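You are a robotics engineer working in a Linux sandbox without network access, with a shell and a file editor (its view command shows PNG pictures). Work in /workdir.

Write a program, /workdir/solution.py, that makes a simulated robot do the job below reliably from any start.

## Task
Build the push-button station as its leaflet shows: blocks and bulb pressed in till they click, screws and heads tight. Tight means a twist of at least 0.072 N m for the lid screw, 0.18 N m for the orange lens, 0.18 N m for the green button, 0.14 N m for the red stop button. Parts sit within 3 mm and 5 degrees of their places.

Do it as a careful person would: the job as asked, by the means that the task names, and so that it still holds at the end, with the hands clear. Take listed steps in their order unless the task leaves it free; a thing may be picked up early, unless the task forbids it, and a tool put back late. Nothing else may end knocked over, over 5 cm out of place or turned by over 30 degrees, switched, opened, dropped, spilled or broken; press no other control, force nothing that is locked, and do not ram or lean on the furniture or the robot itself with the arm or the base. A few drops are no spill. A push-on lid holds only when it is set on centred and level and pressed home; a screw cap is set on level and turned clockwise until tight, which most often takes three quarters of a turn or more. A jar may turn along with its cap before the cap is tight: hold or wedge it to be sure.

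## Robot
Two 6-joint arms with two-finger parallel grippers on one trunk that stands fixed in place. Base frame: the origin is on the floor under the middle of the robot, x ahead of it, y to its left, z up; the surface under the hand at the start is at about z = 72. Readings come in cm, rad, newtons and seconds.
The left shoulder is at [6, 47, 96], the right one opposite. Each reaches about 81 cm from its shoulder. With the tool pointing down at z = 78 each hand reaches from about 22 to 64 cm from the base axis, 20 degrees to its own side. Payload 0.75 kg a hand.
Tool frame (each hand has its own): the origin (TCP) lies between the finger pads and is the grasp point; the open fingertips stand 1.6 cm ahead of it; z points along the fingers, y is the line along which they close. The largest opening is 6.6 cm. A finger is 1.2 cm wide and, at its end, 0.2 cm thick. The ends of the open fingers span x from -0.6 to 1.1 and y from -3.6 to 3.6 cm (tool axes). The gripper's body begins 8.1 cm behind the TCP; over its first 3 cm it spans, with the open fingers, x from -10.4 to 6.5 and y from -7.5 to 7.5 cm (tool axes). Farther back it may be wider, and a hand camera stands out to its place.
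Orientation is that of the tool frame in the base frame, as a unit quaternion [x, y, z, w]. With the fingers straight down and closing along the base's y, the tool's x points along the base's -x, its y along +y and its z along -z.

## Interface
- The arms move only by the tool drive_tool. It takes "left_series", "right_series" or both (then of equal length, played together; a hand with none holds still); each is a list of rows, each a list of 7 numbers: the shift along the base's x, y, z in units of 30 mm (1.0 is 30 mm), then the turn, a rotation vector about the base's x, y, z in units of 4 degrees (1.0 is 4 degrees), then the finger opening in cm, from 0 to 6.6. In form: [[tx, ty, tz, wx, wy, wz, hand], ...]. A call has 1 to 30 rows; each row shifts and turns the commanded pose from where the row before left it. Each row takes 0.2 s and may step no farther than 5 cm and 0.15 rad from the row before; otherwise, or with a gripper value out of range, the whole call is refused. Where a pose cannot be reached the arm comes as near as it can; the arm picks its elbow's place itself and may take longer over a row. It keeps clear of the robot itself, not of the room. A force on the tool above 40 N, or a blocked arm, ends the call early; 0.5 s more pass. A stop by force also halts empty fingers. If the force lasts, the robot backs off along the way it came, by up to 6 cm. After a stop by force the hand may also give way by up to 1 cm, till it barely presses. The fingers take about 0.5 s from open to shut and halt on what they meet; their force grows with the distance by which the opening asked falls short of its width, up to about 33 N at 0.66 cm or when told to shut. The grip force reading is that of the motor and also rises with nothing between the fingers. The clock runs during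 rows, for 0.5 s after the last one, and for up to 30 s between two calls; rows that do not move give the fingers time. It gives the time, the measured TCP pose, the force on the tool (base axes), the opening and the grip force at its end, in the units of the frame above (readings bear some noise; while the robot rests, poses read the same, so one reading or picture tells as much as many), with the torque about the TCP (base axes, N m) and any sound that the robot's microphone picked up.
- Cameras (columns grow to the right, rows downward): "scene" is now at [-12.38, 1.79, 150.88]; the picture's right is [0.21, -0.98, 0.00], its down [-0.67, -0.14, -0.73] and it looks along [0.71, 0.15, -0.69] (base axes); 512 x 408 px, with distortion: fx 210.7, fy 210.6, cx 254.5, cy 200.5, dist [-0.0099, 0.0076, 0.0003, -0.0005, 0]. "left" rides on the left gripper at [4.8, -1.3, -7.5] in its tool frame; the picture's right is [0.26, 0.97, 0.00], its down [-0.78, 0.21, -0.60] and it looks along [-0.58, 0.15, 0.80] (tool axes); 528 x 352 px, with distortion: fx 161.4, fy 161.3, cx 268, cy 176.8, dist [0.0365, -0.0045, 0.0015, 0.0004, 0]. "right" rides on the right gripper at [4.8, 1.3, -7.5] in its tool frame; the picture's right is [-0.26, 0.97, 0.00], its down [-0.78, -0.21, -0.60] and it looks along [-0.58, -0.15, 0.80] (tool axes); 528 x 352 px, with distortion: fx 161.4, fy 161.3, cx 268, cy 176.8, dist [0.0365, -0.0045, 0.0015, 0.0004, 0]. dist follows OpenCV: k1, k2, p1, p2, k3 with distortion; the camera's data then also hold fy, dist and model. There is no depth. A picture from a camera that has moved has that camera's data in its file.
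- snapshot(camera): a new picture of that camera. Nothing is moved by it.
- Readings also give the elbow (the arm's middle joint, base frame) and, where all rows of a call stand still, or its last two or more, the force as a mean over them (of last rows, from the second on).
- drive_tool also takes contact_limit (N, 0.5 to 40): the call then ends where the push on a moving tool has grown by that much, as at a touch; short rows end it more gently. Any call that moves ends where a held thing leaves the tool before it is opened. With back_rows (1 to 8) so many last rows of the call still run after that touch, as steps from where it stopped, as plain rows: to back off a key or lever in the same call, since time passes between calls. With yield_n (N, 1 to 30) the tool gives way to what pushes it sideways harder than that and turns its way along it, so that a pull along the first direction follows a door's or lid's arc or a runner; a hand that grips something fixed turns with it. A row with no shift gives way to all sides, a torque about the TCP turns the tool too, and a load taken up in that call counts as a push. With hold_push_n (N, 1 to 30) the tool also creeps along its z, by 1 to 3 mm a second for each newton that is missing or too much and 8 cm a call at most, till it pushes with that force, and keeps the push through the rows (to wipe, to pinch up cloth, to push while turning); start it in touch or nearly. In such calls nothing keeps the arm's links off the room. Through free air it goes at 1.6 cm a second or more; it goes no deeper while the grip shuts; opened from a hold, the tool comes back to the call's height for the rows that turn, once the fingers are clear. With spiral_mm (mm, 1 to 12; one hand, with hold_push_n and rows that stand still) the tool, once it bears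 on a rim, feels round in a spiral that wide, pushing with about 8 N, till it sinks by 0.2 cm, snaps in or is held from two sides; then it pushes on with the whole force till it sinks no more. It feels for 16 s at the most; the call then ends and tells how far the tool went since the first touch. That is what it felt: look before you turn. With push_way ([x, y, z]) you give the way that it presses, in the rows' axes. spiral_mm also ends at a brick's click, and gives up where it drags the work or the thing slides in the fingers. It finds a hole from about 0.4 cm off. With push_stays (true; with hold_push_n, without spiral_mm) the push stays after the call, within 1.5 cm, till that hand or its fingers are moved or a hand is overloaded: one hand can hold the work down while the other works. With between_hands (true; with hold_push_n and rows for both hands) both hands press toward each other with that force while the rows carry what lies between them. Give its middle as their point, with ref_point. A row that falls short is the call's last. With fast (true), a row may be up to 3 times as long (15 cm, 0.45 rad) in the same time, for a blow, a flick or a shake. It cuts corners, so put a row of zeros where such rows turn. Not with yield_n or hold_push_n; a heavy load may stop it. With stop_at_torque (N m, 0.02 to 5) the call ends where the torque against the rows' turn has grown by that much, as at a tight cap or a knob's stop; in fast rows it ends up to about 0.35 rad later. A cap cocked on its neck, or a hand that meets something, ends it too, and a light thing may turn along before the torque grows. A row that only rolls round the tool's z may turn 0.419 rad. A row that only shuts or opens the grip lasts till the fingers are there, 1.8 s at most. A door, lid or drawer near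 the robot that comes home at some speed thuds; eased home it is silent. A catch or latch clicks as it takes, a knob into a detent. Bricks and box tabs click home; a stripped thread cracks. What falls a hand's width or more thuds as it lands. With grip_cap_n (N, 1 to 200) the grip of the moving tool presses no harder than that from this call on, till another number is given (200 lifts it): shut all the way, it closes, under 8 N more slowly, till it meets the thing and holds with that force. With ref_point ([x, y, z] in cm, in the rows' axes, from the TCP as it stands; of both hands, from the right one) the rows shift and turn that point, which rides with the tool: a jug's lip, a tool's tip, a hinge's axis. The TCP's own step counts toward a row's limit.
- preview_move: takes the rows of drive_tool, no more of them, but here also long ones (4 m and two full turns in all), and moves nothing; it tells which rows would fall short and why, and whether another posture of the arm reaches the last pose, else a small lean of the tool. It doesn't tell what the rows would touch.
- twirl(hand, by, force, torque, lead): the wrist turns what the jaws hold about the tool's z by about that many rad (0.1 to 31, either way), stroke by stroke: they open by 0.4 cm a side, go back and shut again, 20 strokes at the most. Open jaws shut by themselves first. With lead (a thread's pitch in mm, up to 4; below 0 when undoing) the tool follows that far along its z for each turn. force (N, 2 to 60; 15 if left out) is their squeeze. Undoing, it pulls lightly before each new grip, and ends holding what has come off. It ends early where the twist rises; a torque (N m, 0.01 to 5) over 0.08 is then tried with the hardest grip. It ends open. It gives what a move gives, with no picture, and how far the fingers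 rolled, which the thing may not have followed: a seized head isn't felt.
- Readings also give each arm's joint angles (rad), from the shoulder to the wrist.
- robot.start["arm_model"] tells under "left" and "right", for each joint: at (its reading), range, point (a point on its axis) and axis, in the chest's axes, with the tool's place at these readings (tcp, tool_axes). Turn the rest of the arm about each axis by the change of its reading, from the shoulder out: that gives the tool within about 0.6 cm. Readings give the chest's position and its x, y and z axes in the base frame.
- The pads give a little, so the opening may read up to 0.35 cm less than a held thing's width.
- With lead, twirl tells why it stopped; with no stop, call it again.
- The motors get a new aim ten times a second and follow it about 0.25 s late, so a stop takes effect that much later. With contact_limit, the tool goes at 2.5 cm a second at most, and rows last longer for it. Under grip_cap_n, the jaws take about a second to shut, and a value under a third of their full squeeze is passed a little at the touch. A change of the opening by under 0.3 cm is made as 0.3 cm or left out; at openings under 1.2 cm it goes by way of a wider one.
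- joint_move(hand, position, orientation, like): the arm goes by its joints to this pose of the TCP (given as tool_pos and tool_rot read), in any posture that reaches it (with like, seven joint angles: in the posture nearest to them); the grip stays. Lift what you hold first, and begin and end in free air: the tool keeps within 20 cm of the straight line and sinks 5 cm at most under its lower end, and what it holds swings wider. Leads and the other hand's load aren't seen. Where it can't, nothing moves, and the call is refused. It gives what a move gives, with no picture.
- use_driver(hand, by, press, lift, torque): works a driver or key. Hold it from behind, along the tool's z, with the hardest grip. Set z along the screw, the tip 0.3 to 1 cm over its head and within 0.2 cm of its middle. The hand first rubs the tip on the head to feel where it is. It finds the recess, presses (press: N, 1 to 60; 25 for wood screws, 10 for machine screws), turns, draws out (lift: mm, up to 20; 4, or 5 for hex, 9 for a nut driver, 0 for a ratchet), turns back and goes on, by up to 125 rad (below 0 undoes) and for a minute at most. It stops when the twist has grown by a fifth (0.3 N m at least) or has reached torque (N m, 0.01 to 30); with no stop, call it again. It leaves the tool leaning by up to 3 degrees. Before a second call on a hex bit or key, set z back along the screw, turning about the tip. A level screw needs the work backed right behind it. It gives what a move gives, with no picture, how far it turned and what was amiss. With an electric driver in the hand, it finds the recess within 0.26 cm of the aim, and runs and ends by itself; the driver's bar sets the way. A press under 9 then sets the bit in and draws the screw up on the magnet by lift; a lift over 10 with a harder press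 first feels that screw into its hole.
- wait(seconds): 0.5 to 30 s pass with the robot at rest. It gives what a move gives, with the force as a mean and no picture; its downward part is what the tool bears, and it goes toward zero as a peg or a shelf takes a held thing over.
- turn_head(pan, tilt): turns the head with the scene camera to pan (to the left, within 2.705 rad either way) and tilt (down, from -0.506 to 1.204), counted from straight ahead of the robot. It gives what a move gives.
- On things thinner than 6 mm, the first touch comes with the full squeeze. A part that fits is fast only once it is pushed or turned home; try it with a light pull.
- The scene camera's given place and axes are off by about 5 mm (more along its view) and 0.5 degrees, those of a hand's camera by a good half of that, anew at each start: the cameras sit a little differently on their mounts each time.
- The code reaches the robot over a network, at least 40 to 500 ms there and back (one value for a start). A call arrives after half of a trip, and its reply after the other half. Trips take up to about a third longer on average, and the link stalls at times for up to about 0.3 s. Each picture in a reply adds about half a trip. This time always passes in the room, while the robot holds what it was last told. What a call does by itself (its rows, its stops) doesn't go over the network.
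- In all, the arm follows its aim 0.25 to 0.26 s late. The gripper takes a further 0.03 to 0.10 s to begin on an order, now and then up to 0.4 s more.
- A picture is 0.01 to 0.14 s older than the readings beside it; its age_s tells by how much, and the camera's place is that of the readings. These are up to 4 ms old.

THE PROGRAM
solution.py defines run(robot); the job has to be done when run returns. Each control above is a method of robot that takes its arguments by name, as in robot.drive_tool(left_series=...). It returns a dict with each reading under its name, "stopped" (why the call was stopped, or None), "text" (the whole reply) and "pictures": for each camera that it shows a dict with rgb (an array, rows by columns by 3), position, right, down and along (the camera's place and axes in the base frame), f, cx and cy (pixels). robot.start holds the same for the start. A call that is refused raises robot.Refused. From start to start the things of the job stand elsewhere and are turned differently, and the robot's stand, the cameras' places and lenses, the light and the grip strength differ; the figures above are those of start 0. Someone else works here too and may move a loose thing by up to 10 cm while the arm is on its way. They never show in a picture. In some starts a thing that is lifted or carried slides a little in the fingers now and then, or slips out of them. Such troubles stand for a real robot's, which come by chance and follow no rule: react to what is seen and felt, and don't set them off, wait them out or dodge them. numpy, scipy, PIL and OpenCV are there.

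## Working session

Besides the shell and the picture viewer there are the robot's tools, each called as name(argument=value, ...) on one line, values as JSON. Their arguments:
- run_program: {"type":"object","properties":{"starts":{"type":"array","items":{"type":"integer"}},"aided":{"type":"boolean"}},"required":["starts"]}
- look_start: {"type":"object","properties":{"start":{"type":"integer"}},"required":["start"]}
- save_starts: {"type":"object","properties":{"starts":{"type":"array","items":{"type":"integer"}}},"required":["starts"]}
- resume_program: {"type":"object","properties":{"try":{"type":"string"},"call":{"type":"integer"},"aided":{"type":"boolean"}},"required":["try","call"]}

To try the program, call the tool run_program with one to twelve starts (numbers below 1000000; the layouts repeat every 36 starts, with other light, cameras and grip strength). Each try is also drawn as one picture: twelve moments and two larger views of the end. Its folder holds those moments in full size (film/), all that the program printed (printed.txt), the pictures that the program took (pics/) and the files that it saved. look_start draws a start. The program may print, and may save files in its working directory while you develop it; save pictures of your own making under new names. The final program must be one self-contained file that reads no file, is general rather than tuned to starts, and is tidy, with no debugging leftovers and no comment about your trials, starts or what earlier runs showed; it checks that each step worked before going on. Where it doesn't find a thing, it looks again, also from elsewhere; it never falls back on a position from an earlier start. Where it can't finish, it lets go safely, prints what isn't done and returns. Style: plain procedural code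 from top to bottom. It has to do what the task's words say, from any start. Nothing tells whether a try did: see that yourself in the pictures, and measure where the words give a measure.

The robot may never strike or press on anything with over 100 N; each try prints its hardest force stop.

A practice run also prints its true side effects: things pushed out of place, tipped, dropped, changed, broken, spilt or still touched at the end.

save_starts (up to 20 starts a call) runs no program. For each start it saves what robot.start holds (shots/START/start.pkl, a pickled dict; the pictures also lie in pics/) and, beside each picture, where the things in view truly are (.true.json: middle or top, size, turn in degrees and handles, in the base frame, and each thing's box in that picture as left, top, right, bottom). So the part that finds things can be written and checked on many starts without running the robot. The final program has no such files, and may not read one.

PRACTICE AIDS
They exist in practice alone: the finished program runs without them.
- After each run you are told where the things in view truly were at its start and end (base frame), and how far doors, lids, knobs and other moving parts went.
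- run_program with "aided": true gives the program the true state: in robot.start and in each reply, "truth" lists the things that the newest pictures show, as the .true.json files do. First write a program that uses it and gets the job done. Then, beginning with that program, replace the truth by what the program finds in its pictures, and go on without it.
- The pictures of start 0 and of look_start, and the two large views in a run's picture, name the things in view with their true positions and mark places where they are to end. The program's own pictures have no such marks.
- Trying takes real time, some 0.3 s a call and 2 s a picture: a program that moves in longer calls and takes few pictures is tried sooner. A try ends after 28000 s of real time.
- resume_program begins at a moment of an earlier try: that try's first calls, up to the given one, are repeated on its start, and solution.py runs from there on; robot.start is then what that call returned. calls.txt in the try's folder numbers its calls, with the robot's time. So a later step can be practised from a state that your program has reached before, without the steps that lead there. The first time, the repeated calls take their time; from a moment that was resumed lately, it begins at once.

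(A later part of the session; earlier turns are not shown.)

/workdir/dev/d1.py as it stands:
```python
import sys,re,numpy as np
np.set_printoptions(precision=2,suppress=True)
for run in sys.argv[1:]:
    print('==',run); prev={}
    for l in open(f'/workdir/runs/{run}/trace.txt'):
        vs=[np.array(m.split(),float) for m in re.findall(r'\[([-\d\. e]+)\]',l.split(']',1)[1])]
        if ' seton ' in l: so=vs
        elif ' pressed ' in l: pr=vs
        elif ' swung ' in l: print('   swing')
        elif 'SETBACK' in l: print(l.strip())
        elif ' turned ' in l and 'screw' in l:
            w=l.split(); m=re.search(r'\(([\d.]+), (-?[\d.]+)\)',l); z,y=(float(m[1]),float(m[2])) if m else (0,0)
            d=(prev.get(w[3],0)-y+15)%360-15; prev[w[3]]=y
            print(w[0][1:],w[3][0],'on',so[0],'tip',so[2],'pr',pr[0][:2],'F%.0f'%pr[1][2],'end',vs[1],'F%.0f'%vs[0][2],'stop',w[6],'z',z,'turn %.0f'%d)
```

```bash
cd /workdir; cat src/10_geometry* src/25_kit* src/86_tightening* src/87_station* src/90_run*
```

```text
# ---------------------------------------------------------------- poses and arm geometry

X, Y, Z = np.eye(3)
DOWN = np.diag([-1.0, 1.0, -1.0])
SIDE = {"left": 1.0, "right": -1.0}
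UPPER_ARM, FOREARM, HAND = np.array([5.955, 0.0, 30.0]), 30.0, 19.975
JOINT_LOW = np.array([-3.054, -1.815, 0.035, -3.054, -1.832, -3.054])
JOINT_HIGH = np.array([3.054, 1.2217, 3.106, 3.054, 2.199, 3.054])


def unit(v):
    return np.asarray(v, float) / (np.linalg.norm(v, axis=-1, keepdims=True) + 1e-12)


def rot_x(a):
    return np.array([[1, 0, 0], [0, cos(a), -sin(a)], [0, sin(a), cos(a)]])


def rot_y(a):
    return np.array([[cos(a), 0, sin(a)], [0, 1, 0], [-sin(a), 0, cos(a)]])


def rot_z(a):
    return np.array([[cos(a), -sin(a), 0], [sin(a), cos(a), 0], [0, 0, 1]])


def rot(vector):
    return cv2.Rodrigues(np.asarray(vector, float))[0]


def rot_vector(R):
    return Rotation.from_matrix(R).as_rotvec()


def pose(R=np.eye(3), p=(0, 0, 0)):
    T = np.eye(4)
    T[:3, :3], T[:3, 3] = R, p
    return T


def shift(p):
    return pose(p=p)


def standing(x, y, z, yaw=0.0):
    return pose(rot_z(yaw), (x, y, z))


def yaw_of(T):
    return atan2(T[1, 0], T[0, 0])


def levelled(T, z):
    return standing(*T[:2, 3], z, yaw_of(T))


def inverse(T):
    return pose(T[:3, :3].T, -T[:3, :3].T @ T[:3, 3])


def apply(T, points):
    """Points moved by a pose, or by each of a stack of poses."""
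    return np.asarray(points, float) @ np.swapaxes(T[..., :3, :3], -1, -2) + (T[:3, 3] if T.ndim == 2 else T[:, None, :3, 3])


def nudge(T, step):
    """T shifted by step[:3] and turned about its own origin by step[3:]."""
    return pose(rot(step[3:]) @ T[:3, :3], T[:3, 3] + step[:3])


def difference(A, B):
    """The step that nudges B onto A."""
    return np.r_[A[:3, 3] - B[:3, 3], rot_vector(A[:3, :3] @ B[:3, :3].T)]


def shoulder(hand):
    return np.array([6.0, 47.0 * SIDE[hand], 96.0])


def arm_chain(hand, q):
    """The tool pose, and the axis and a point of each joint."""
    way = -SIDE[hand]
    waist = rot_z(way * q[0])
    elbow = shoulder(hand) + waist @ rot_y(q[1]) @ UPPER_ARM
    forearm = waist @ rot_y(q[1] + q[2]) @ rot_z(way * q[3])
    wrist = elbow + FOREARM * forearm[:, 2]
    tool = forearm @ rot_y(q[4]) @ rot_z(way * q[5])
    axes = [way * Z, waist[:, 1], waist[:, 1], way * forearm[:, 2], forearm[:, 1], way * tool[:, 2]]
    points = [shoulder(hand), shoulder(hand), elbow, wrist, wrist, wrist]
    return pose(tool, wrist + HAND * tool[:, 2]), np.array(axes), np.array(points)


def forward(hand, q):
    return arm_chain(hand, q)[0]


def jacobian(hand, q):
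    T, axes, points = arm_chain(hand, q)
    return np.vstack([np.cross(axes, T[:3, 3] - points).T, axes.T])


def joints_for(hand, T):
    """Joint angles (elbow up, wrist bent down) for one or many tool poses; beyond reach the arm is straight."""
    way, upper, bend = -SIDE[hand], hypot(UPPER_ARM[0], UPPER_ARM[2]), atan2(UPPER_ARM[0], UPPER_ARM[2])
    x, y, z = np.moveaxis(T[..., :3, 3] - HAND * T[..., :3, 2] - shoulder(hand), -1, 0)
    fold = np.arccos(np.clip((x * x + y * y + z * z - upper ** 2 - FOREARM ** 2) / (2 * upper * FOREARM), -1, 1))
    heading = np.arctan2(y, x)
    lean = np.arctan2(np.hypot(x, y), z) - np.arctan2(FOREARM * np.sin(fold), upper + FOREARM * np.cos(fold))
    cos_h, sin_h, cos_p, sin_p = (f(a)[..., None] for a in (heading, lean + fold) for f in (np.cos, np.sin))
    outward = cos_h * T[..., 0, :3] + sin_h * T[..., 1, :3]
    under = cos_p * outward - sin_p * T[..., 2, :3]
    aside = cos_h * T[..., 1, :3] - sin_h * T[..., 0, :3]
    along = sin_p * outward + cos_p * T[..., 2, :3]
    return np.stack([way * heading, lean - bend, fold + bend, way * np.arctan2(aside[..., 2], under[..., 2]),
                     np.arccos(along[..., 2].clip(-1, 1)), way * np.arctan2(along[..., 1], -along[..., 0])], axis=-1)
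# ---------------------------------------------------------------- the kit and the gripper (cm)
# Each part has its origin in the middle of its foot, z up and x away from the robot, as it sits in the station.

TABLE, BOARD_TOP = 72.0, 72.9
PITCH, SCREW_SPAN, SEAT_FLOOR, CASE_TOP, LID_TOP, COLLAR_TOP, TOWER_TOP = 4.6, 7.8, 1.1, 3.46, 2.88, 3.86, 3.28
RING, SHANK, SCREW_LENGTH = 0.18, 3.62, 3.98


def block_shape(*extras):
    outline = [(-1.89, 0), (1.89, 0), (1.89, 2.14), (0.89, 2.14), (0.89, TOWER_TOP), (-0.89, TOWER_TOP),
               (-0.89, 2.14), (-1.89, 2.14)]
    return join(moved(prism(outline, (-0.89, 0.89)), pose(rot_x(pi / 2))),
                filler((-1.89, 1.89), (-0.89, 0.89), (0, 2.14)), filler((-0.89, 0.89), (-0.89, 0.89), (2, TOWER_TOP)),
                *extras)


def case_shape():
    shapes = [box((-5.44, 5.44), (-11.44, 11.44), (0, 0.63), 0.5), filler((-1, 1), (8.8, 10.6), (0.8, 3)),
              filler((-2.3, 2.3), (-6.7, 6.7), (0, 1.45)), prism(rectangle((-2.9, 2.9), (-8.8, 8.8)), (0.63, CASE_TOP), 0.5)]
    for side in (1, -1):
        shapes += [filler((2.3 * side, 2.9 * side), (-6.7, 6.7), (0, 3.85)),
                   filler((-2.9, 2.9), (6.7 * side, 8.8 * side), (0, CASE_TOP)),
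                   filler((-2, 2), (6.4 * side, 6.7 * side), (3.2, 3.85)),
                   marking(circle(0, SCREW_SPAN * side, 0.28, 10), CASE_TOP)]
    for y in (-PITCH, 0, PITCH):
        shapes += [marking(rectangle((-a, a), (y - b, y + b)), 1.53, 0.4) for a, b in ((1.92, 0.95), (2.17, 1.19))]
    return join(*shapes)


def lid_shape():
    collar = join(lathe([(1.09, LID_TOP), (1.09, COLLAR_TOP)], (0,), 24, 0.3), marking(circle(0, 0, 0.76), COLLAR_TOP))
    return join(box((-2.9, 2.9), (-8.8, 8.8), (0, LID_TOP), 0.5),
                *[moved(collar, shift(y * Y)) for y in (-PITCH, 0, PITCH)],
                *[marking(circle(0, y, 0.29, 10), LID_TOP) for y in (-SCREW_SPAN, SCREW_SPAN)])


def plate_shape():
    rim, bore = circle(0, 0, 1.56, 40), circle(0, 0, 1.13, 40)
    ring = [hull([(*line[k - j], z) for line in (rim, bore) for j in (0, 2, 4) for z in (0, RING)]) for k in range(0, 40, 4)]
    return join(box((-2.89, -1.76), (-1.53, 1.53), (0, 0.84), 0.2), filler((-1.76, -1.2), (-1.53, 1.53), (0, 0.14)), *ring,
                marking(rim[-15:] + rim[:16], RING, closed=False), marking(bore, RING),
                *[marking([(-1.2, 1.05 * side), (-1.2, 1.53 * side), (-1.76, 1.53 * side)], 0.14, 0.2, False)
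                  for side in (1, -1)])


def fingers(gap):
    return join(*[moved(FINGER, np.diag([1.0, side, 1, 1]) @ shift(gap / 2 * Y)) for side in (1, -1)])


BOARD = join(marking(rectangle((-16.4, 16.4), (-36.88, 36.88)), 0, 1.0), filler((-16.5, 16.5), (-37, 37), (-0.9, -0.01)),
             box((-0.48, 2.5), (-23, -15), (0, 2.38), 0.5))
CASE, LID, PLATE = case_shape(), lid_shape(), plate_shape()
RIBS = join(*[marking([(-2.7, y + aside), (-1.4, y + aside)], LID_TOP + 0.05, closed=False)
              for y in (-PITCH, 0, PITCH) for aside in (-1.72, 1.72)])
SWITCH_BLOCK = block_shape(box((-0.29, 0.29), (-0.29, 0.29), (TOWER_TOP, 3.78)))
LAMP_BLOCK = block_shape(marking(circle(0, 0, 0.49, 16), TOWER_TOP))
BULB = join(lathe([(0.6, 1.05), (0.59, 2.13), (0.36, 2.56)], (0, 2), 24), lathe([(0.44, 0), (0.44, 1.05)], (), 24))
SCREW = join(lathe([(0.42, SHANK), (0.42, 3.9), (0.35, SCREW_LENGTH)], (), 24), lathe([(0.23, 0), (0.23, SHANK)], (), 16))
LENS = join(lathe([(1.46, 1.18), (1.43, 2.04), (0.9, 2.55), (0.3, 2.7)], (0,)), lathe([(1.48, 0), (1.48, 1.18)]))
GREEN_BUTTON = join(lathe([(1.5, 1.12), (1.5, 1.45)], (0,)), lathe([(1.1, 1.45), (1.1, 1.84)], (1,)),
                    lathe([(1.5, 0), (1.5, 1.12)]))
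STOP_BUTTON = join(lathe([(1.48, 1.53), (1.88, 1.74), (1.88, 2.46), (1.3, 2.8), (0.3, 2.88)], (0,)),
                   lathe([(1.48, 0), (1.48, 1.53)]))
SCREWDRIVER = join(lathe([(0.68, 10.2), (1.12, 10.5), (1.32, 11.0), (1.26, 12.72)], (3,), 24, 0.3),
                   lathe([(1.65, 18.9), (1.6, 19.65), (1.2, 20.2), (0.5, 20.4)], (0,), 24, 0.3),
                   lathe([(1.26, 12.72), (1.55, 14.3), (1.62, 15.5), (1.65, 18.9)], (), 24, 0.5),
                   lathe([(0.05, 0), (0.2, 0.35), (0.21, 1.45)], (), 12), lathe([(0.25, 1.45), (0.25, 10.2)], (), 12, 0.4))

SCREW_HOLES = np.array([(1, -16.8, 3), (1, -21.2, 3)])
BULB_HOLDER = filler((-7.5, -4.5), (15.7, 18.7), (0, 0.8))
LABEL = filler((-16.3, -14.8), (-5.8, 5.8), (-0.2, 0.1))
LEAFLET = moved(marking(rectangle((0, 30), (-21, 21)), 0, 1.0), pose(rot_y(radians(-60)), 0.5 * Z))
EASEL = join(*[filler((x - 0.5, 19), (-21.5, 21.5), (0, min(1.75 * x + 5, 27))) for x in np.arange(0, 15, 2.5)])
DECK = filler((-20, 19), (-62, 62), (TABLE, 83.4))
DRIVER_BAY = filler((4, 30), (-55, -12), (0, 1))
FIXTURES = join(BOARD, BULB_HOLDER, LABEL)

PAD_X, FINGER_TIP = 0.32, 1.6
FINGER_LINES = [((0.81, 0, 1.6), (-0.17, 0, 1.6)), ((-0.17, -0.01, 1.6), (-2.52, 0.646, -4.986)),
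                ((0.825, 0.227, 1.587), (1.828, 2.365, -3.386)), ((0.214, 0.206, -0.224), (0.984, 0.622, -4.282)),
                ((-1.643, 0.729, -5.591), (1.649, 0.757, -5.576))]
FINGER = join({"edges": np.vstack([edge_rows(a, b, X, -X, 1, 0.12) for a, b in FINGER_LINES]), "solids": []},
              hull([(0.9, -0.06, 1.66), (-0.27, -0.06, 1.66), (0.9, 0.28, 1.66), (-0.27, 0.28, 1.66), (2.15, 0.5, -4),
                    (1.95, 2.55, -3.7), (-2.75, 0.62, -5.4), (-2.5, 2.7, -5.4), (-1.9, 2.5, -3.6), (2, 0.65, -5.6)]),
              hull([(x, y, z) for x, z in ((1.9, -3.7), (2.8, -4.6), (2.85, -5.4), (2.2, -7.5), (-2.2, -7.5), (-2.6, -5.4))
                    for y in (0.55, 2.8)]))
RAIL = filler((-2, 1.5), (-8, 8), (-9, -6.7))
MOUNT = {"left": pose(rot_z(radians(75.16)) @ rot_x(radians(-36.62)), (4.93, -1.35, -7.43)),
         "right": pose(rot_z(radians(104.84)) @ rot_x(radians(-36.64)), (4.86, 1.16, -7.48))}
# ---------------------------------------------------------------- tightening the heads

def upright_tool(arm, case, name, height, roll, point):
    """The pose of an upright tool, rolled by an angle, that has one of its points at a height over a part's place."""
    spot = apply(case, PARTS[name]["place"] + height * Z)
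    return pointing(arm["hand"], spot, 0) @ pose(rot_z(roll)) @ shift(-point)


def turn_wrist(cell, arm, steps, torque, point=np.zeros(3)):
    """Turns the tool clockwise about one of its points. Returns after how many rad the twist rose to a torque, if at all."""
    command, start = forward(arm["hand"], arm["aim"]), arm["q"][5]
    aims = [joints_for(arm["hand"], command @ pose(rot_z(angle), point) @ shift(-point)) for angle in np.cumsum(steps)]
    stop = drive(cell, arm, aims, stop_at_torque=torque)
    return abs(arm["q"][5] - start) if stop and "torque" in stop else np.inf


def twist_head(cell, arm, name, steps, offset, torque):
    """Grips a head from above, its axis offset from the wrist's along the pads, and turns it. Returns as turn_wrist."""
    _, height, width = HEADS[name]
    hold = name, height + FINGER_TIP, -sum(steps) / 2, offset * X
    travel(cell, arm, shift(3 * Z) @ upright_tool(arm, cell["poses"]["case"], *hold), width + 1.2)
    T = upright_tool(arm, sight_station(cell, photograph(cell, arm)), *hold)
    align(cell, arm, shift(0.4 * Z) @ T, TIPS, 0.07)
    lower(cell, arm, TIPS, apply(T, TIPS), give=0.3)
    grip(cell, arm)
    debug("gripped", cell, apply(inverse(T) @ tool_pose(arm), TIPS) - TIPS, arm["force"], arm["gap"])
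    turned = turn_wrist(cell, arm, steps, torque) if abs(arm["gap"] - width) < 0.3 else np.inf
    debug("turned", cell, name, torque, turned, arm["moment"][2], arm["force"], arm["gap"], spy=arm)
    set_fingers(cell, arm, width + 1.2, 3)
    lift(cell, arm, 3.2)
    return turned


def tighten(cell, name):
    """Runs a head down and then twists it well past what is asked, till a new grip meets that twist at once."""
    arm, needed = cell["arms"]["right"], HEADS[name][0]
    make_way(cell, arm)
    for _ in range(12):
        if twist_head(cell, arm, name, [0.2] * 28, 0.1, 0.8 * needed) < np.inf:
            if any(twist_head(cell, arm, name, [0.1] * 16, 0.25, 1.25 * needed) < 0.8 for _ in range(2)):
                break
    else:
        raise Setback(f"the {name} did not get tight")
    if not sits_well(cell, arm, name, cell["fitted"][name], 0.1):
        raise Setback(f"the {name} is not screwed right down")
# ---------------------------------------------------------------- moving the station

def lane(start, end, margin):
    """The room that the case sweeps as it slides between two poses."""
    corners = filler((-5.5 - margin, 5.5 + margin), (-11.5 - margin, 11.5 + margin), (-1, 3))["solids"][0][0]
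    return hull(np.vstack([apply(start, corners), apply(end, corners)]))


def within(shape, points):
    return any(((points @ planes[:, :3].T + planes[:, 3]).max(1) < 0).any() for _, planes in shape["solids"])


def in_the_way(cell):
    swept = moved(join(*cell["lanes"]), cell["poses"]["board"])
    return [name for name, T in cell["poses"].items() if name in KIT and name not in cell["fitted"]
            and screw_hole(cell, name, T[:3, 3]) is None and within(swept, apply(T, PARTS[name]["corners"]))]


def plan_route(cell):
    """The case's poses on the board on its way round the screws' holder, to where the right hand can stand upright over it."""
    board = cell["poses"]["board"]
    stops = [shift((-8.3, y, 0)) for y in range(-1, -25, -1)]
    near = [T for T in stops if np.linalg.norm((apply(board @ T, SCREW_SPAN * Y) - shoulder("right"))[:2]) < 53]
    return {"home": inverse(board) @ cell["poses"]["case"], "corner": stops[0], "berth": (near or stops[-1:])[0]}


def clear_route(cell):
    """Puts aside the parts that lie on the case's way."""
    search(cell, survey(cell))
    route = cell["route"] = plan_route(cell)
    cell["lanes"] = [lane(route["corner"], route[end], 2) for end in ("home", "berth")]
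    debug("berth", cell, route["berth"][:3, 3], in_the_way(cell))
    for name in in_the_way(cell):
        locate(cell, name)
        if name in in_the_way(cell):
            goals = [T for T, _ in resting_places(cell, relief(cell, [name]), PARTS[name])]
            put_down(cell, *fetch(cell, name, [T for T in goals if T[2, 2] > 0.9] or goals))
    cell["lanes"] = []


def slide_case(cell, stop):
    """Takes the case by one end and slides it to a stop of its route."""
    start, goal, grips = cell["poses"]["case"], cell["poses"]["board"] @ cell["route"][stop], grips_of(STATION)
    way = difference(goal, start)
    if hypot(*way[:2]) < 1.5 and abs(way[5]) < radians(6):
        return
    path = np.array([nudge(start, share * way) for share in np.linspace(0, 1, 5)])
    room = relief(cell, ["case", *cell["fitted"]])
    outward = np.where(grips[0][:, 1, 3] * grips[0][:, 1, 2] < -1, grips[2], np.inf)
    costs = np.array([holding_costs(arm, room, path, grips).mean(0) + outward for arm in cell["arms"].values()])
    if not np.isfinite(costs.min()):
        raise Setback("the case is out of reach")
    hand, best = np.unravel_index(costs.argmin(), costs.shape)
    arm, hold = list(cell["arms"].values())[hand], grips[0][best]
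    make_way(cell, arm)
    travel(cell, arm, start @ hold @ shift(-7 * Z), 6.6)
    start = sight_station(cell, photograph(cell, arm))
    T = start @ hold
    align(cell, arm, T @ shift(-5 * Z), TIPS, 0.1, -T[:3, 2])
    lower(cell, arm, TIPS, apply(T, TIPS), -T[:3, 2], 0.8)
    grip(cell, arm)
    debug("casegrip", cell, arm["hand"], costs.min(), arm["gap"], T[:3, 2], difference(tool_pose(arm), T))
    if abs(arm["gap"] - 5.8) > 0.35 or tool_pose(arm)[2, 3] > T[2, 3] + 0.7:
        raise Setback("the case was not gripped")
    command = tool_pose(arm)
    hold = inverse(start) @ command
    for gain in (1, 0.7, 0.6, 0.5, 0.5):
        step = difference(goal @ hold, tool_pose(arm)) * (1, 1, 0, 0, 0, 1)
        debug("slide", cell, step, arm["force"], tool_pose(arm)[2, 3] - (goal @ hold)[2, 3])
        if np.linalg.norm(step[:2]) < 0.7:
            break
        shares = np.linspace(0, gain, int(np.linalg.norm(step[:2]) / 0.5) + 3)[1:]
        follow(cell, arm, [readings_for(arm, nudge(command, share * step)) for share in shares], push=4 * Z)
        command = nudge(command, gain * step)
    send(cell, arm, [arm["q"] + sag(arm["hand"], arm["q"])] * 2)
    T = tool_pose(arm)
    move_station(cell, T @ inverse(hold))
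    set_fingers(cell, arm, 6.6, 3)
    shift_command(cell, arm, [-k * T[:3, 2] for k in range(1, 8)])
    view, board = photograph(cell, arm), cell["poses"]["board"]
    starts, others = [shift(k * unit(way[:3])) @ board for k in (0, 0.5, 1)], solids_about(cell, ["board"])
    fits = [fit([view], BOARD, T, lying_near(T, 0.5, 1), (6, 3, 2), others) for T in starts]
    cell["poses"]["board"] = levelled(best_fit(fits)[0], BOARD_TOP)
    off = difference(sight_station(cell, view), goal)
    debug("slid", cell, off, difference(cell["poses"]["board"], board))
    if hypot(*off[:2]) > 1.8 or abs(off[5]) > radians(8):
        raise Setback("the case did not slide to its place")
# ---------------------------------------------------------------- the job

def list_steps():
    """The steps of the job in the leaflet's order, each as its wording, its action and the action's arguments."""
    steps = []
    for name in KIT:
        steps.append((f"fit the {name}", install, name))
        if name == "lid":
            steps += [("clear the case's way", clear_route), ("pull the case near", slide_case, "corner"),
                      ("slide the case to the right", slide_case, "berth")]
        if name == SCREWS[-1]:
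            steps += [("tighten the screws", drive_screws), ("put the screwdriver back", put_driver_back)]
        if name in HEADS:
            steps.append((f"tighten the {name}", tighten, name))
    return steps + [("slide the case to the middle", slide_case, "corner"), ("push the case back", slide_case, "home")]


def free_hands(cell):
    """Lays aside what the hands hold and lifts them clear."""
    for arm in cell["arms"].values():
        if arm["holds"] and arm["gap"] > 0.2:
            lift(cell, arm, 4)
            look_at_hand(cell, arm)
            if arm["holds"] == "screwdriver" and "driver's rest" in cell:
                lay_driver_down(cell, arm)
            else:
                lay_aside(cell, arm)
        elif tool_pose(arm)[2, 3] < BOARD_TOP + 15:
            set_fingers(cell, arm, max(arm["opening"], arm["gap"] + 1), 3)
            lift(cell, arm, 6)
        arm["holds"] = None


def attempt(cell, action, *arguments, tries=6):
    """Does something, beginning it anew after a setback. Returns whether it worked."""
    for count in range(tries):
        try:
            if count:
                free_hands(cell)
            if count > 1 or cell["lost"]:
                search(cell, survey(cell))
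                cell["lost"] = False
            action(cell, *arguments)
            return True
        except (Setback, cell["robot"].Refused) as trouble:
            print(f"Setback: {trouble}")
            debug("SETBACK", cell, trouble)
    return False


def stand_clear(cell):
    free_hands(cell)
    for arm in cell["arms"].values():
        park(cell, arm)


def new_cell(robot):
    cell = {"robot": robot, "arms": {hand: new_arm(hand) for hand in SIDE}, "poses": {}, "fitted": {}, "done": [],
            "leads": {}, "clicks": 0, "clicked": [], "lanes": [], "lost": True}
    take_readings(cell, robot.start)
    return cell


def run(robot):
    cell, steps = new_cell(robot), list_steps()
    while steps and attempt(cell, *steps[0][1:]):
        steps.pop(0)
    if len(steps) > 2 and "route" in cell and attempt(cell, free_hands):
        if all(attempt(cell, *step[1:]) for step in steps[-2:]):
            del steps[-2:]
    attempt(cell, stand_clear)
    for step in steps:
        print(f"Not done: {step[0]}")
```

```bash
cd /workdir; cat src/80_handling* src/85_fitting*
```

```text
# ---------------------------------------------------------------- picking up and putting down

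TIPS, PADS = np.array([PAD_X, 0, FINGER_TIP]), np.array([PAD_X, 0, 0.4])


def opening_for(cell, name, T, width):
    """The widest useful opening at which the fingers have room at T."""
    room = relief(cell, [name])["fine"]
    roomy = [extra for extra in (2.0, 1.5, 1.0) if clearance(room, T, finger_points(width + extra + 0.3)) > 0]
    return width + max(roomy, default=0.6)


def grip(cell, arm):
    set_fingers(cell, arm, 0, 1)
    set_fingers(cell, arm, 0, 2)


def lift(cell, arm, height):
    shift_command(cell, arm, [k * Z for k in (0.5, *np.linspace(1.2, height, round(height)))])


def fit_in_hand(view, part, in_hand, others):
    """Fits a part that is pinched between the fingers: it can slide along the pads and pivot between them."""
    tool, pads, creep = view["tool"], shift(TIPS - 0.3 * Z), part["creep"]
    spread = np.r_[creep * np.array([1, 0.64, 1]), np.radians([2, 6, 2])]

    def prior(T):
        return difference(inverse(tool) @ T @ inverse(in_hand) @ pads, pads) / spread

    T, found, length = fit([view], part["shape"], tool @ in_hand, prior, (14,) * (creep > 0.2) + (8, 4, 2, 2), others)
    return inverse(tool) @ T, found * length / (length + 20)


def steely(view):
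    """A view in which steel stands out, by its share of blue, and the lid's holes do not."""
    red, _, blue = view["rgb"].astype(np.float32).transpose(2, 0, 1)
    return {**view, "tone": cv2.GaussianBlur(np.dstack([(blue - 0.5 * red).clip(0) + 10] * 3), (0, 0), 0.5)}


def fit_screw_point(view, in_hand):
    """Fits the point of a held screw, which pivots easily about its head."""
    tool, head, fits = view["tool"], shift(3.8 * Z), []
    for angle in np.linspace(-0.3, 0.3, 11):
        start = nudge(in_hand @ head, np.r_[0, 0, 0, 0, angle, 0])

        def prior(T):
            return difference(inverse(tool) @ T @ head, start) / (0.01, 0.01, 0.01, 0.03, 0.06, 0.01)

        T, found, length = fit([view], detail(SCREW, 0, 1.2), tool @ start @ inverse(head), prior, (3, 2, 2))
        fits.append((inverse(tool) @ T, found * min(length / 13, 1)))
    return best_fit(fits)


def look_at_hand(cell, arm):
    """Measures how the held part sits between the fingers.

    Returns the picture, with the part as a solid in it, and whether the part was made out.
    """
    view, part, others = photograph(cell, arm), PARTS[arm["holds"]], solids_about(cell)
    creeps = (0, 0.35, 0.7) if arm["holds"] == "screwdriver" else (0,)
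    in_hand, found = best_fit([fit_in_hand(view, part, arm["as gripped"] @ shift(k * Z), others) for k in creeps])
    if found < 0.7 and arm["holds"] not in SCREWS:
        slides = [pose(rot_y(angle), TIPS + (x, 0, z)) @ shift(-TIPS) @ arm["as gripped"]
                  for x, z, angle in product((-0.4, 0, 0.4), (-0.3, 0.15, 0.6), (-0.5, 0, 0.5))]
        slid = best_fit([fit_in_hand(view, part, T, others) for T in slides])
        if slid[1] > found + 0.1:
            in_hand, found = slid
            arm["as gripped"] = in_hand
    if arm["holds"] in SCREWS:
        pointed = fit_screw_point(steely(view), in_hand)
        in_hand, found = pointed if pointed[1] > 0.55 else (in_hand, found)
    elif arm["holds"] == "screwdriver":
        arm["as gripped"] = in_hand
    debug("hand", cell, view, part["shape"], view["tool"] @ in_hand, found, difference(in_hand @ inverse(arm["in hand"]) @ shift(TIPS), shift(TIPS)), arm["gap"])
    arm["in hand"] = in_hand
    view["solids"] = view["solids"] + moved(part["shape"], view["tool"] @ in_hand)["solids"]
    return view, found > 0.22 and arm["gap"] > 0.2


def pick(cell, name, move):
    """Takes a loose part from where it is seen at the last moment."""
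    arm, part, width = move["arm"], PARTS[name], move["width"]
    T = move["from"] @ move["grip"]
    make_way(cell, arm)
    travel(cell, arm, shift(4.5 * unit(Z - T[:3, 2])) @ T, 6.6)
    view, prior = photograph(cell, arm), near_pose(move["from"], (0.3, 0.3, 0.05), (0.7, 0.7, 4))
    seen, found, _ = fit([view], part["shape"], move["from"], prior, (6, 3, 2), solids_about(cell, [name]))
    debug("hover", cell, view, part["shape"], seen, found, difference(seen, move["from"]))
    if found < 0.22:
        raise Setback(f"the {name} is not where it was")
    if part["turns"] == ROUND:
        seen = seen @ pose(rot_z(-yaw_of(inverse(move["from"]) @ seen)))
    T = seen @ move["grip"]
    arm["opening"] = opening_for(cell, name, T, width)
    align(cell, arm, shift(0.6 * Z) @ T, TIPS, 0.1)
    lower(cell, arm, TIPS, apply(T, TIPS))
    grip(cell, arm)
    debug("grip", cell, arm["gap"], width, difference(tool_pose(arm), T))
    off = difference(inverse(T) @ tool_pose(arm), pose())
    arm["in hand"] = arm["as gripped"] = inverse(move["grip"] @ pose(rot_y(off[4]), off[:3] * (1, 0, 1)))
    arm["holds"] = name
    cell["poses"].pop(name)
    glide(cell, arm, shift(4 * Z) @ tool_pose(arm))
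    if not (-0.45 < arm["gap"] - width < 0.3 and look_at_hand(cell, arm)[1]):
        raise Setback(f"the {name} was not gripped")


def let_go(cell, arm):
    name, T = arm["holds"], tool_pose(arm)
    cell["poses"][name], arm["holds"] = T @ arm["in hand"], None
    set_fingers(cell, arm, opening_for(cell, name, T, arm["gap"] + 0.1), 3)
    lift(cell, arm, 4)


def choose_turn(cell, arm, goal):
    """Of the turns in which the held part looks the same, goes by the handiest for a goal. Returns whether any will do."""
    count = PARTS[arm["holds"]]["turns"]
    turns = [pose(rot_z(2 * pi * k / count)) for k in range(count)]
    costs = costs_as_held(cell, arm, [goal @ turn for turn in turns]) + 0.3 * (np.arange(count) > 0)
    for key in ("in hand", "as gripped"):
        arm[key] = arm[key] @ inverse(turns[costs.argmin()])
    return np.isfinite(costs.min())


def carry(cell, arm, goal, height):
    """Brings the held part to a height above a goal, also if it slides on the way. Returns the picture from there."""
    for _ in range(4):
        if not choose_turn(cell, arm, shift(1.4 * Z) @ goal):
            break
        before = arm["in hand"]
        travel(cell, arm, shift(height * Z) @ goal @ inverse(before))
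        view, held = look_at_hand(cell, arm)
        if held and np.linalg.norm(difference(arm["in hand"], before) * (1, 1, 1, 3, 3, 3)) < 0.5:
            return view
    raise Setback(f"the {arm['holds']} has slid in the fingers")


def put_down(cell, arm, goal):
    carry(cell, arm, goal, 3)
    middle, T = apply(arm["in hand"], PARTS[arm["holds"]]["middle"]), goal @ inverse(arm["in hand"])
    align(cell, arm, shift(0.5 * Z) @ T, middle, 0.5)
    lower(cell, arm, middle, apply(T, middle) - 0.1 * Z)
    let_go(cell, arm)


def lay_aside(cell, arm):
    """Puts the held part on a free spot in whatever way the grip allows, feeling for the board."""
    room, part = relief(cell), PARTS[arm["holds"]]
    places, tolls = zip(*resting_places(cell, room, part))
    costs = costs_as_held(cell, arm, [shift(0.3 * Z) @ T for T in places]) + tolls
    if np.isfinite(costs.min()):
        T = places[costs.argmin()] @ inverse(arm["in hand"])
    else:
        spot = min(free_spots(cell, room, part["radius"]), key=lambda spot: np.linalg.norm(spot - shoulder(arm["hand"])))
        T = pointing(arm["hand"], spot, 10)
        T[2, 3] -= clearance(room["fine"], T, np.vstack([TIPS, apply(arm["in hand"], part["corners"])]))
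    travel(cell, arm, shift(4 * Z) @ T)
    align(cell, arm, shift(2 * Z) @ T, TIPS, 0.5)
    lower(cell, arm, TIPS, apply(T, TIPS) - Z)
    let_go(cell, arm)
# ---------------------------------------------------------------- fitting parts
# A "place" is a part's pose in the frame of the case.

FEELING = [0.04 * k ** 0.5 * np.array([cos(2.4 * k), sin(2.4 * k)]) for k in (0, *range(9))]


def station_in(cell, view):
    """Where the case, with all that is fitted to it, appears in a view, and the share of its edges found."""
    T, others = cell["poses"]["case"], solids_about(cell, ["case", *cell["fitted"]])
    result = fit([view], station_shape(cell), T, near_pose(T, (0.4, 0.4, 0.1), (0.5, 0.5, 2)), (8, 4, 2, 2), others)
    if result[1] < 0.6:
        starts = [T @ standing(x, y, 0, yaw) for x, y, yaw in product((-0.6, 0.6), (-0.6, 0.6), (-0.1, 0, 0.1))]
        result = best_fit([result] + [fit([view], station_shape(cell), start, near_pose(start, (0.5, 0.5, 0.1), (0.5, 0.5, 3)),
                                          (10, 5, 3, 2), others) for start in starts])
    debug("station", cell, view, station_shape(cell), result[0], result[1], difference(result[0], T))
    return result[:2]


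def sight_station(cell, view):
    seen, found = station_in(cell, view)
    if found < 0.35:
        cell["lost"] = True
        raise Setback("the case is not where it was")
    move_station(cell, seen)
    return seen


def held_pose(arm):
    return tool_pose(arm) @ arm["in hand"]


def feel_round(cell, arm):
    """Lets the held part seek its hole under a light push."""
    rows = {arm["hand"] + "_series": [[0] * 6 + [arm["opening"]]] * 3}
    take_readings(cell, cell["robot"].drive_tool(**rows, hold_push_n=3, spiral_mm=3, push_way=[0, 0, -1]))
    arm["aim"], arm["synced"] = arm["q"].copy(), False


def correct_depth(arm, excess):
    """A part that touches too high up is farther from the camera than it looked."""
    eye = inverse(tool_pose(arm)) @ camera_at(arm["hand"], arm["errors"], arm["q"])
    along = unit(arm["in hand"][:3, 3] - eye[:3, 3])
    arm["as gripped"] = shift(0.8 * np.clip(excess, -0.15, 0.3) * along) @ arm["in hand"]


def settle(cell, arm, place):
    """Lowers a part that has passed the rim. Returns whether it is seen to be in."""
    goal, proud = cell["poses"]["case"] @ place, PARTS[arm["holds"]]["proud"]
    lower(cell, arm, arm["in hand"][:3, 3], goal[:3, 3] + 0.5 * proud * Z, give=0.4)
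    felt = difference(held_pose(arm), goal) * np.eye(6)[2]
    view, seen = look_at_hand(cell, arm)
    off = difference(held_pose(arm), sight_station(cell, view) @ place) if seen else felt
    debug("settled", cell, arm["holds"], off, arm["force"])
    return off[2] < proud + 0.25 and hypot(*off[:2]) < 0.5 and hypot(*off[3:5]) < 0.25


def sink_screw(cell, arm, place):
    """Lowers a screw into the lid as far as it goes. Returns whether it is well in."""
    goal = apply(cell["poses"]["case"] @ place, 0.3 * Z)
    height = lower(cell, arm, arm["in hand"][:3, 3], goal, give=0.4, gently=True) + 0.3
    debug("sunk", cell, height, held_pose(arm)[:3, 3] - goal, arm["force"])
    if height > SHANK - 1:
        correct_depth(arm, height - SHANK)
    return height < 2


def set_in(cell, arm, place):
    """Brings the held part over its place and feels its way past the rim."""
    name, clicks = arm["holds"], cell["clicks"]
    entry, proud = PARTS[name]["entry"], PARTS[name]["proud"]
    pivots = name.endswith(("screw", "plate"))
    for attempt, offset in enumerate(FEELING if pivots else FEELING[:5]):
        goal = sight_station(cell, carry(cell, arm, cell["poses"]["case"] @ place, entry + 3)) @ place
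        align(cell, arm, shift((entry + 0.5) * Z) @ goal @ inverse(arm["in hand"]), arm["in hand"][:3, 3], 0.3)
        goal = sight_station(cell, look_at_hand(cell, arm)[0]) @ place
        foot = arm["in hand"][:3, 3]
        align(cell, arm, shift((*offset, entry + 0.2)) @ goal @ inverse(arm["in hand"]), foot, 0.05)
        debug("aligned", cell, name, attempt, difference(held_pose(arm), goal))
        lower(cell, arm, foot, goal[:3, 3] + max(0.5 * proud, entry - 0.4) * Z, give=0.3, gently=pivots)
        sunk = entry - difference(held_pose(arm), goal)[2]
        debug("lower", cell, sunk, difference(held_pose(arm), goal), arm["force"])
        if sunk < 0.19:
            correct_depth(arm, -sunk)
            if attempt and not pivots:
                feel_round(cell, arm)
                sunk = entry - difference(held_pose(arm), goal)[2]
                debug("felt", cell, difference(held_pose(arm), goal), arm["force"])
        if (sunk >= 0.19 and (sink_screw if name in SCREWS else settle)(cell, arm, place)) or cell["clicks"] > clicks:
            return
        lift(cell, arm, entry + 2.5)
    raise Setback(f"the {name} did not go in")


def press_home(cell, arm, clicks):
    """Presses harder and harder till more clicks than these have been heard."""
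    aim = arm["aim"]
    for force in range(8, 44, 4):
        if cell["clicks"] == clicks and np.linalg.norm(arm["force"]) < 32:
            send(cell, arm, [aim + bearing(arm, -force * Z)] * 2)
            debug("press", cell, force, held_pose(arm)[:3, 3], arm["force"])
    send(cell, arm, [aim])
    if cell["clicks"] == clicks:
        raise Setback(f"the {arm['holds']} did not click")


def measure_fit(cell, arm, name, place):
    """How far a part sits from its place, as seen from three sides; None if it is not seen there."""
    shape, case = PARTS[name]["shape"], cell["poses"]["case"]
    views = look_from(cell, arm, close_poses(cell, arm, apply(case @ place, PARTS[name]["corners"].max(0) * Z), [name]))
    sightings = [station_in(cell, view) for view in views]
    move_station(cell, best_fit(sightings)[0])
    case, others = cell["poses"]["case"], solids_about(cell, [name])
    for view, (seen, _) in zip(views, sightings):
        view["camera"] = case @ inverse(seen) @ view["camera"]
    if name in SCREWS:
        views += [steely(view) for view in views]
    starts = [shift(k * Z) @ case @ place for k in (0, 0.3, 0.6)] + [cell["poses"][name]]
    T, found, _ = best_fit([fit(views, shape, T, near_pose(T, 0.3, 4), (reach, 3, 2, 2), others)
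                            for T in starts for reach in (3, 6)])
    debug("check", cell, views[0], shape, T, name, found, difference(inverse(case) @ T, place), dump=views[:3])
    cell["poses"][name] = T
    return difference(inverse(case) @ T, place) if found > (0.3 if name in SNAPS + SCREWS else 0.42) else None


def close_enough(part, off, proud):
    top = off[:3] + np.cross(off[3:], part["corners"].max(0) * Z)
    return (hypot(*top[:2]) < 0.3 and -0.17 < off[2] < proud + 0.15 and hypot(*off[3:5]) < 0.02 + 0.2 / part["radius"]
            and (part["turns"] == ROUND or abs(off[5]) < radians(4)))


def sits_well(cell, arm, name, place, proud):
    """Whether a part is seen in its place, standing at most so much proud. In doubt the other hand looks too."""
    offs = (measure_fit(cell, viewer, name, place) for viewer in (arm, other_arm(cell, arm)))
    return any(off is not None and close_enough(PARTS[name], off, proud) for off in offs)


def fetch(cell, name, goals):
    """Gets a located part into a hand in a grip that suits one of the goals. Returns the arm and that goal."""
    for _ in range(6):
        move = plan(cell, name, goals)
        debug("PLAN", cell, name, move["arm"]["hand"], move["final"], move["cost"], move["width"], (move["from"] @ move["grip"])[:3, 2], (move["to"] @ move["grip"])[:3, 2])
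        pick(cell, name, move)
        if move["final"]:
            return move["arm"], move["to"]
        put_down(cell, move["arm"], move["to"])
        locate(cell, name)
    raise Setback(f"no good grip on the {name} was found")


def install(cell, name):
    """Brings a part to its place in the station, and checks that it sits there. What has clicked in is not pulled out again."""
    locate(cell, name)
    part, case = PARTS[name], cell["poses"]["case"]
    place = shift(part["place"])
    if name not in cell["clicked"] or np.linalg.norm(middle_of(cell, name) - apply(case @ place, part["middle"])) > 1:
        above = shift((1.4 if name in SCREWS else 0.5 * part["proud"]) * Z)
        arm, goal = fetch(cell, name, [case @ place @ above])
        place, clicks = inverse(case) @ goal @ inverse(above), cell["clicks"]
        set_in(cell, arm, place)
        if name in SNAPS:
            press_home(cell, arm, clicks)
            cell["clicked"].append(name)
        let_go(cell, arm)
        if not sits_well(cell, arm, name, place, part["proud"]):
            raise Setback(f"the {name} does not sit in its place")
    cell["fitted"][name] = place
    for inside in SNAPS if name == "lid" else []:
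        cell["fitted"].pop(inside, None), cell["poses"].pop(inside, None)
        cell["done"].append(inside)
```

```bash
cd /workdir; cat dev/devrun.py dev/base.py dev/ed.py dev/t.sh dev/d1.sh; ls dev runs
```

```text
"dev harness: logs calls, keeps views"
import base
from base import *
T0=os.times().elapsed
class Spy:
    def __init__(s,robot,n=0): s._r=robot; s.Refused=robot.Refused; s.start=robot.start; s.truth={}; s.f=open('trace.txt','w'); s.n=n; s.clock=0; s.note(robot.start); s.last=robot.start
    def note(s,r):
        for t in r.get('truth',[]): s.truth[t['name']+(str(round(t['centre'][1])) if t['name']=='lid screw' else '')]=t
        s.clock=r.get('clock',s.clock)
    def __getattr__(s,name):
        def call(**kw):
            s.n+=1
            try: r=getattr(s._r,name)(**kw)
            except s.Refused as e: s.log('REFUSED',name,e); raise
            s.note(r); s.last=r
            notes=[l for l in r['text'].split('\n') if l and not l.startswith(('clock','left_','right_','chest','head pan','left joints','right joints','taken','truth'))]
            if notes or r.get('stopped'): s.log('NOTE',name,r.get('stopped'),notes)
            return r
        return call
    def log(s,*a): print(f'[{s.n} {s.clock:.0f}s]',*[round(float(x),3) if isinstance(x,(float,np.floating)) else x for x in a],file=s.f,flush=True)
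def slim(v): return {k:x for k,x in v.items() if k not in('tone','tints','open')}
def debug(tag,cell,*a,dump=None,spy=None):
    r=cell['robot']
    if spy and 'truth' in r.start:
        r.snapshot(camera=spy['hand']); spot=cell['poses'][a[0]][:3,3]
        a=(*a,[(t['centre'][2],t['yaw']-r.truth['station case']['yaw']) for t in r.last['truth'] if np.linalg.norm((t['centre']-spot)[:2])<2.5 and t['name'][-4:]==a[0][-4:]])
    if a and isinstance(a[0],dict) and 'rgb' in a[0]:
        os.makedirs('dbg',exist_ok=True); v,sh,T=a[:3]; a=a[3:]
        px=project(v,apply(T,sh['edges'][:,:3]))[0].clip(0,(528,352)); c=(px.min(0)+px.max(0))/2; h=int(np.ptp(px,axis=0).max()/2+14)
        im=draw(v,[(sh,T)],sc=max(1,round(200/h)),crop=(c,h)); im=cv2.resize(im,(360,360),interpolation=cv2.INTER_AREA)
        cv2.putText(im,f'{r.n} {tag}',(4,14),0,0.5,(0,255,255),1); cv2.imwrite(f'dbg/{r.n:04d}_{tag}.png',im)
        pickle.dump((slim(v),T),open(f'dbg/{r.n:04d}_{tag}.pkl','wb'))
    if dump: os.makedirs('dbg',exist_ok=True); pickle.dump(([slim(v) for v in dump],{k:v for k,v in cell.items() if k!='robot'},a,r.truth),open(f'dbg/{r.n:04d}_{tag}_all.pkl','wb'))
    r.log(tag,*a)
base.debug=debug
def checkpoint(cell,tag=''):
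    r=cell['robot']; os.makedirs('ck',exist_ok=True); pickle.dump({k:v for k,v in cell.items() if k!='robot'},open(f'ck/{r.n}.pkl','wb')); r.log('CHECKPOINT',tag,'cpu %.0f real %.0f'%(time.process_time(),os.times().elapsed-T0))
base.checkpoint=checkpoint
def begin(robot,ck=None):
    if robot.start['clock']>0:
        start=os.getcwd().split('_')[-1]; best=None
        for f in sorted(glob.glob(f'/workdir/runs/*_{start}/ck/*.pkl')):
            run=os.path.dirname(os.path.dirname(f)); n=int(os.path.basename(f)[:-4])
            if not os.path.exists(run+'/calls.txt'): continue
            t=[float(l.split()[1]) for l in open(run+'/calls.txt') if l.split()[0]==str(n)]
            if t and (best is None or abs(t[0]-robot.start['clock'])<=best[0]): best=(abs(t[0]-robot.start['clock']),f,n)
        cell=pickle.load(open(best[1],'rb')); cell['robot']=Spy(robot,best[2]); cell['robot'].log('RESUMED',best); return cell
    return new_cell(Spy(robot))
def whole(robot,steps=None,upto=None,tries=3):
    cell=begin(robot); steps=steps or list_steps(); cell.setdefault('step',0); base.print=lambda *a:None
    while cell['step']<len(steps[:upto]):
        w,*a=steps[cell['step']]; checkpoint(cell,w)
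        if not attempt(cell,*a,tries=tries): print('FAILED',w); debug('FAILED',cell,w); break
        cell['step']+=1
    attempt(cell,stand_clear,tries=2); checkpoint(cell,'end'); return cell
def start_no(): return int(os.getcwd().split('start')[-1].split('_')[0])
def inject(names,share=0.5):
    "opens the fingers part way through the first travel with each of these parts"
    names=list(names); real=base.travel
    def travel(cell,arm,T,opening=None):
        if arm['holds'] in names:
            names.remove(arm['holds']); S=tool_pose(arm); real(cell,arm,nudge(S,share*difference(T,S)))
            gap=arm['gap']; set_fingers(cell,arm,gap+1.5,3); set_fingers(cell,arm,0,3); debug('INJECTED',cell,arm['holds'],held_pose(arm)[:3,3])
            raise Setback('injected drop')
        real(cell,arm,T,opening)
    base.travel=travel
import glob,os,sys,pickle,time,json
os.environ.setdefault('OPENBLAS_NUM_THREADS','1')
for _f in sorted(glob.glob(os.environ.get('SRC','/workdir/src')+'/*.py')): exec(compile(open(_f).read(),_f,'exec'))
np.set_printoptions(precision=3,suppress=True,linewidth=200)
def rawview(pic):
    rgb=pic['rgb'].astype(np.float32)
    return dict(rgb=rgb,tone=cv2.GaussianBlur(255*(rgb/255)**2.2,(0,0),0.5),lens=np.array([[pic['f'],0,pic['cx']],[0,pic['fy'],pic['cy']],[0,0,1.]]),dist=np.array(pic['dist'],float),
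        camera=pose(Rotation.from_matrix(np.c_[pic['right'],pic['down'],pic['along']]).as_matrix(),pic['position']),solids=[])
def draw(view,items,sc=2,crop=None,text='',flip=True,gamma=0.75):
    "items: (shape,T[,colour[,others]]); crop: (point3d, half)"
    im=(255*(np.clip(view['rgb'][...,::-1],0,255)/255.)**gamma).astype(np.uint8)
    o=np.zeros(2)
    if crop is not None:
        c=project(view,crop[0])[0] if len(crop[0])==3 else np.array(crop[0]); hw=np.ones(2,int)*crop[1]
        o=np.round(c-hw); im=cv2.warpAffine(im,np.float32([[1,0,-o[0]],[0,1,-o[1]]]),tuple(int(k) for k in 2*hw))
    im=cv2.resize(im,None,fx=sc,fy=sc,interpolation=cv2.INTER_CUBIC)
    for it in items:
        sh,T=it[:2]; col=it[2] if len(it)>2 else (255,255,0)
        e=sh['edges'][visible_edges(view,sh,T,it[3] if len(it)>3 else ())]
        if not len(e): continue
        for u in project(view,apply(T,e[:,:3]))[0]:
            u=((u-o)+0.5)*sc-0.5
            cv2.circle(im,(int(round(u[0]*8)),int(round(u[1]*8))),5 if sc<3 else 8,col,-1,cv2.LINE_AA,3)
    if flip and view['rgb'].shape[0]==352: im=im[::-1,::-1].copy()
    for k,t in enumerate(text.split('\n')): cv2.putText(im,t,(4,14+14*k),0,0.45,(0,255,255),1)
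    return im
def grid(ims,cols,out='/workdir/v/a.png'):
    H=max(i.shape[0] for i in ims);W=max(i.shape[1] for i in ims);R=(len(ims)+cols-1)//cols
    o=np.zeros((R*H,cols*W,3),np.uint8)
    for k,i in enumerate(ims): o[k//cols*H:k//cols*H+i.shape[0],k%cols*W:k%cols*W+i.shape[1]]=i
    cv2.imwrite(out,o)
import re,glob
def _f(a):
    fs=[f for f in sorted(glob.glob('/workdir/src/*.py')) if a in open(f).read()]; assert len(fs)==1,(a,fs); return fs[0]
def sub(a,b):
    f=_f(a); s=open(f).read(); assert s.count(a)==1,(a,s.count(a)); open(f,'w').write(s.replace(a,b))
def fn(name,new):
    f=_f('\ndef '+name+'('); s=open(f).read(); i=s.index('\ndef '+name+'(')+1; j=i+re.search(r'\n\n\n(?=\S)|\Z',s[i:]).start()
    open(f,'w').write((s[:i]+new.strip('\n')+s[j:] if new else s[:i]+s[j:].lstrip('\n')).rstrip('\n')+'\n')
#!/bin/bash
# t.sh run [pattern] [width]
grep -E "${2:-.}" /workdir/runs/$1/trace.txt | sed -E "s/; the commanded pose is now the measured one//g; s/stopped in row [0-9]+ \((left|right) hand\)://g; s/ +/ /g; s/\[ /[/g; s/ \]/]/g; s/([ [-])0\./\1./g; s/, ' it sank.*//; s/NOTE drive_tool (None )?//" | cut -c1-${3:-170}
#!/bin/bash
python /workdir/dev/d1.py "$@" | sed -E 's/ +/ /g; s/\[ /[/g; s/ \]/]/g; s/([ [-])0\./\1./g' | uniq -c | sed -E 's/^ +1 //'
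dev:
__pycache__
a1.py
a2.py
a3.py
a4.py
a5.py
a6.py
a7.py
ba.py
base.py
build.py
c1.py
cell_13.pkl
cell_24.pkl
cell_32.pkl
cov.py
d1.py
d1.sh
d2.py
d3.py
d4.py
d5.py
d6.py
d7.py
d8.py
devrun.py
dim.py
dims2.json
dims_new.json
e1.py
ed.py
ex.py
f1.py
f2.py
h1.py
h2.py
kin.py
l1.py
l2.py
m.py
mdl.py
mont.py
ov.py
p1.py
p2.py
p3.py
p4.py
rs.py
rs2.py
s1.py
s10.py
s11.py
s12.py
s13.py
s2.py
s3.py
s4.py
s5.py
s6.py
s7.py
s8.py
s9.py
show.py
shp.py
t.sh
tr.py
tr2.py
tr3.py
w1.py
z1.py

runs:
003_start7
004_start7
005_start7
006_start2
006_start7
006_start8
007_start10
007_start13
007_start20
007_start3
008_start13
008_start7
009_start7
010_start0
010_start14
010_start2
010_start24
010_start28
010_start5
011_start5
012_start5
013_start5
014_start5
014_start7
015_start5
016_start13
016_start2
016_start24
016_start32
016_start5
016_start7
017_start1
017_start7
018_start0
018_start1
018_start7
019_start7
020_start7
021_start7
022_start7
023_start0
023_start13
023_start7
024_start7
025_start0
025_start1
025_start13
025_start2
025_start7
026_start0
026_start12
026_start34
026_start4
026_start6
026_start9
027_start0
027_start9
028_start0
029_start0
030_start0
031_start0
032_start0
033_start0
034_start0
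034_start12
034_start34
034_start9
035_start12
035_start15
035_start17
035_start22
035_start29
035_start9
036_start11
036_start12
036_start21
036_start3
036_start31
036_start9
037_start31
038_start31
```

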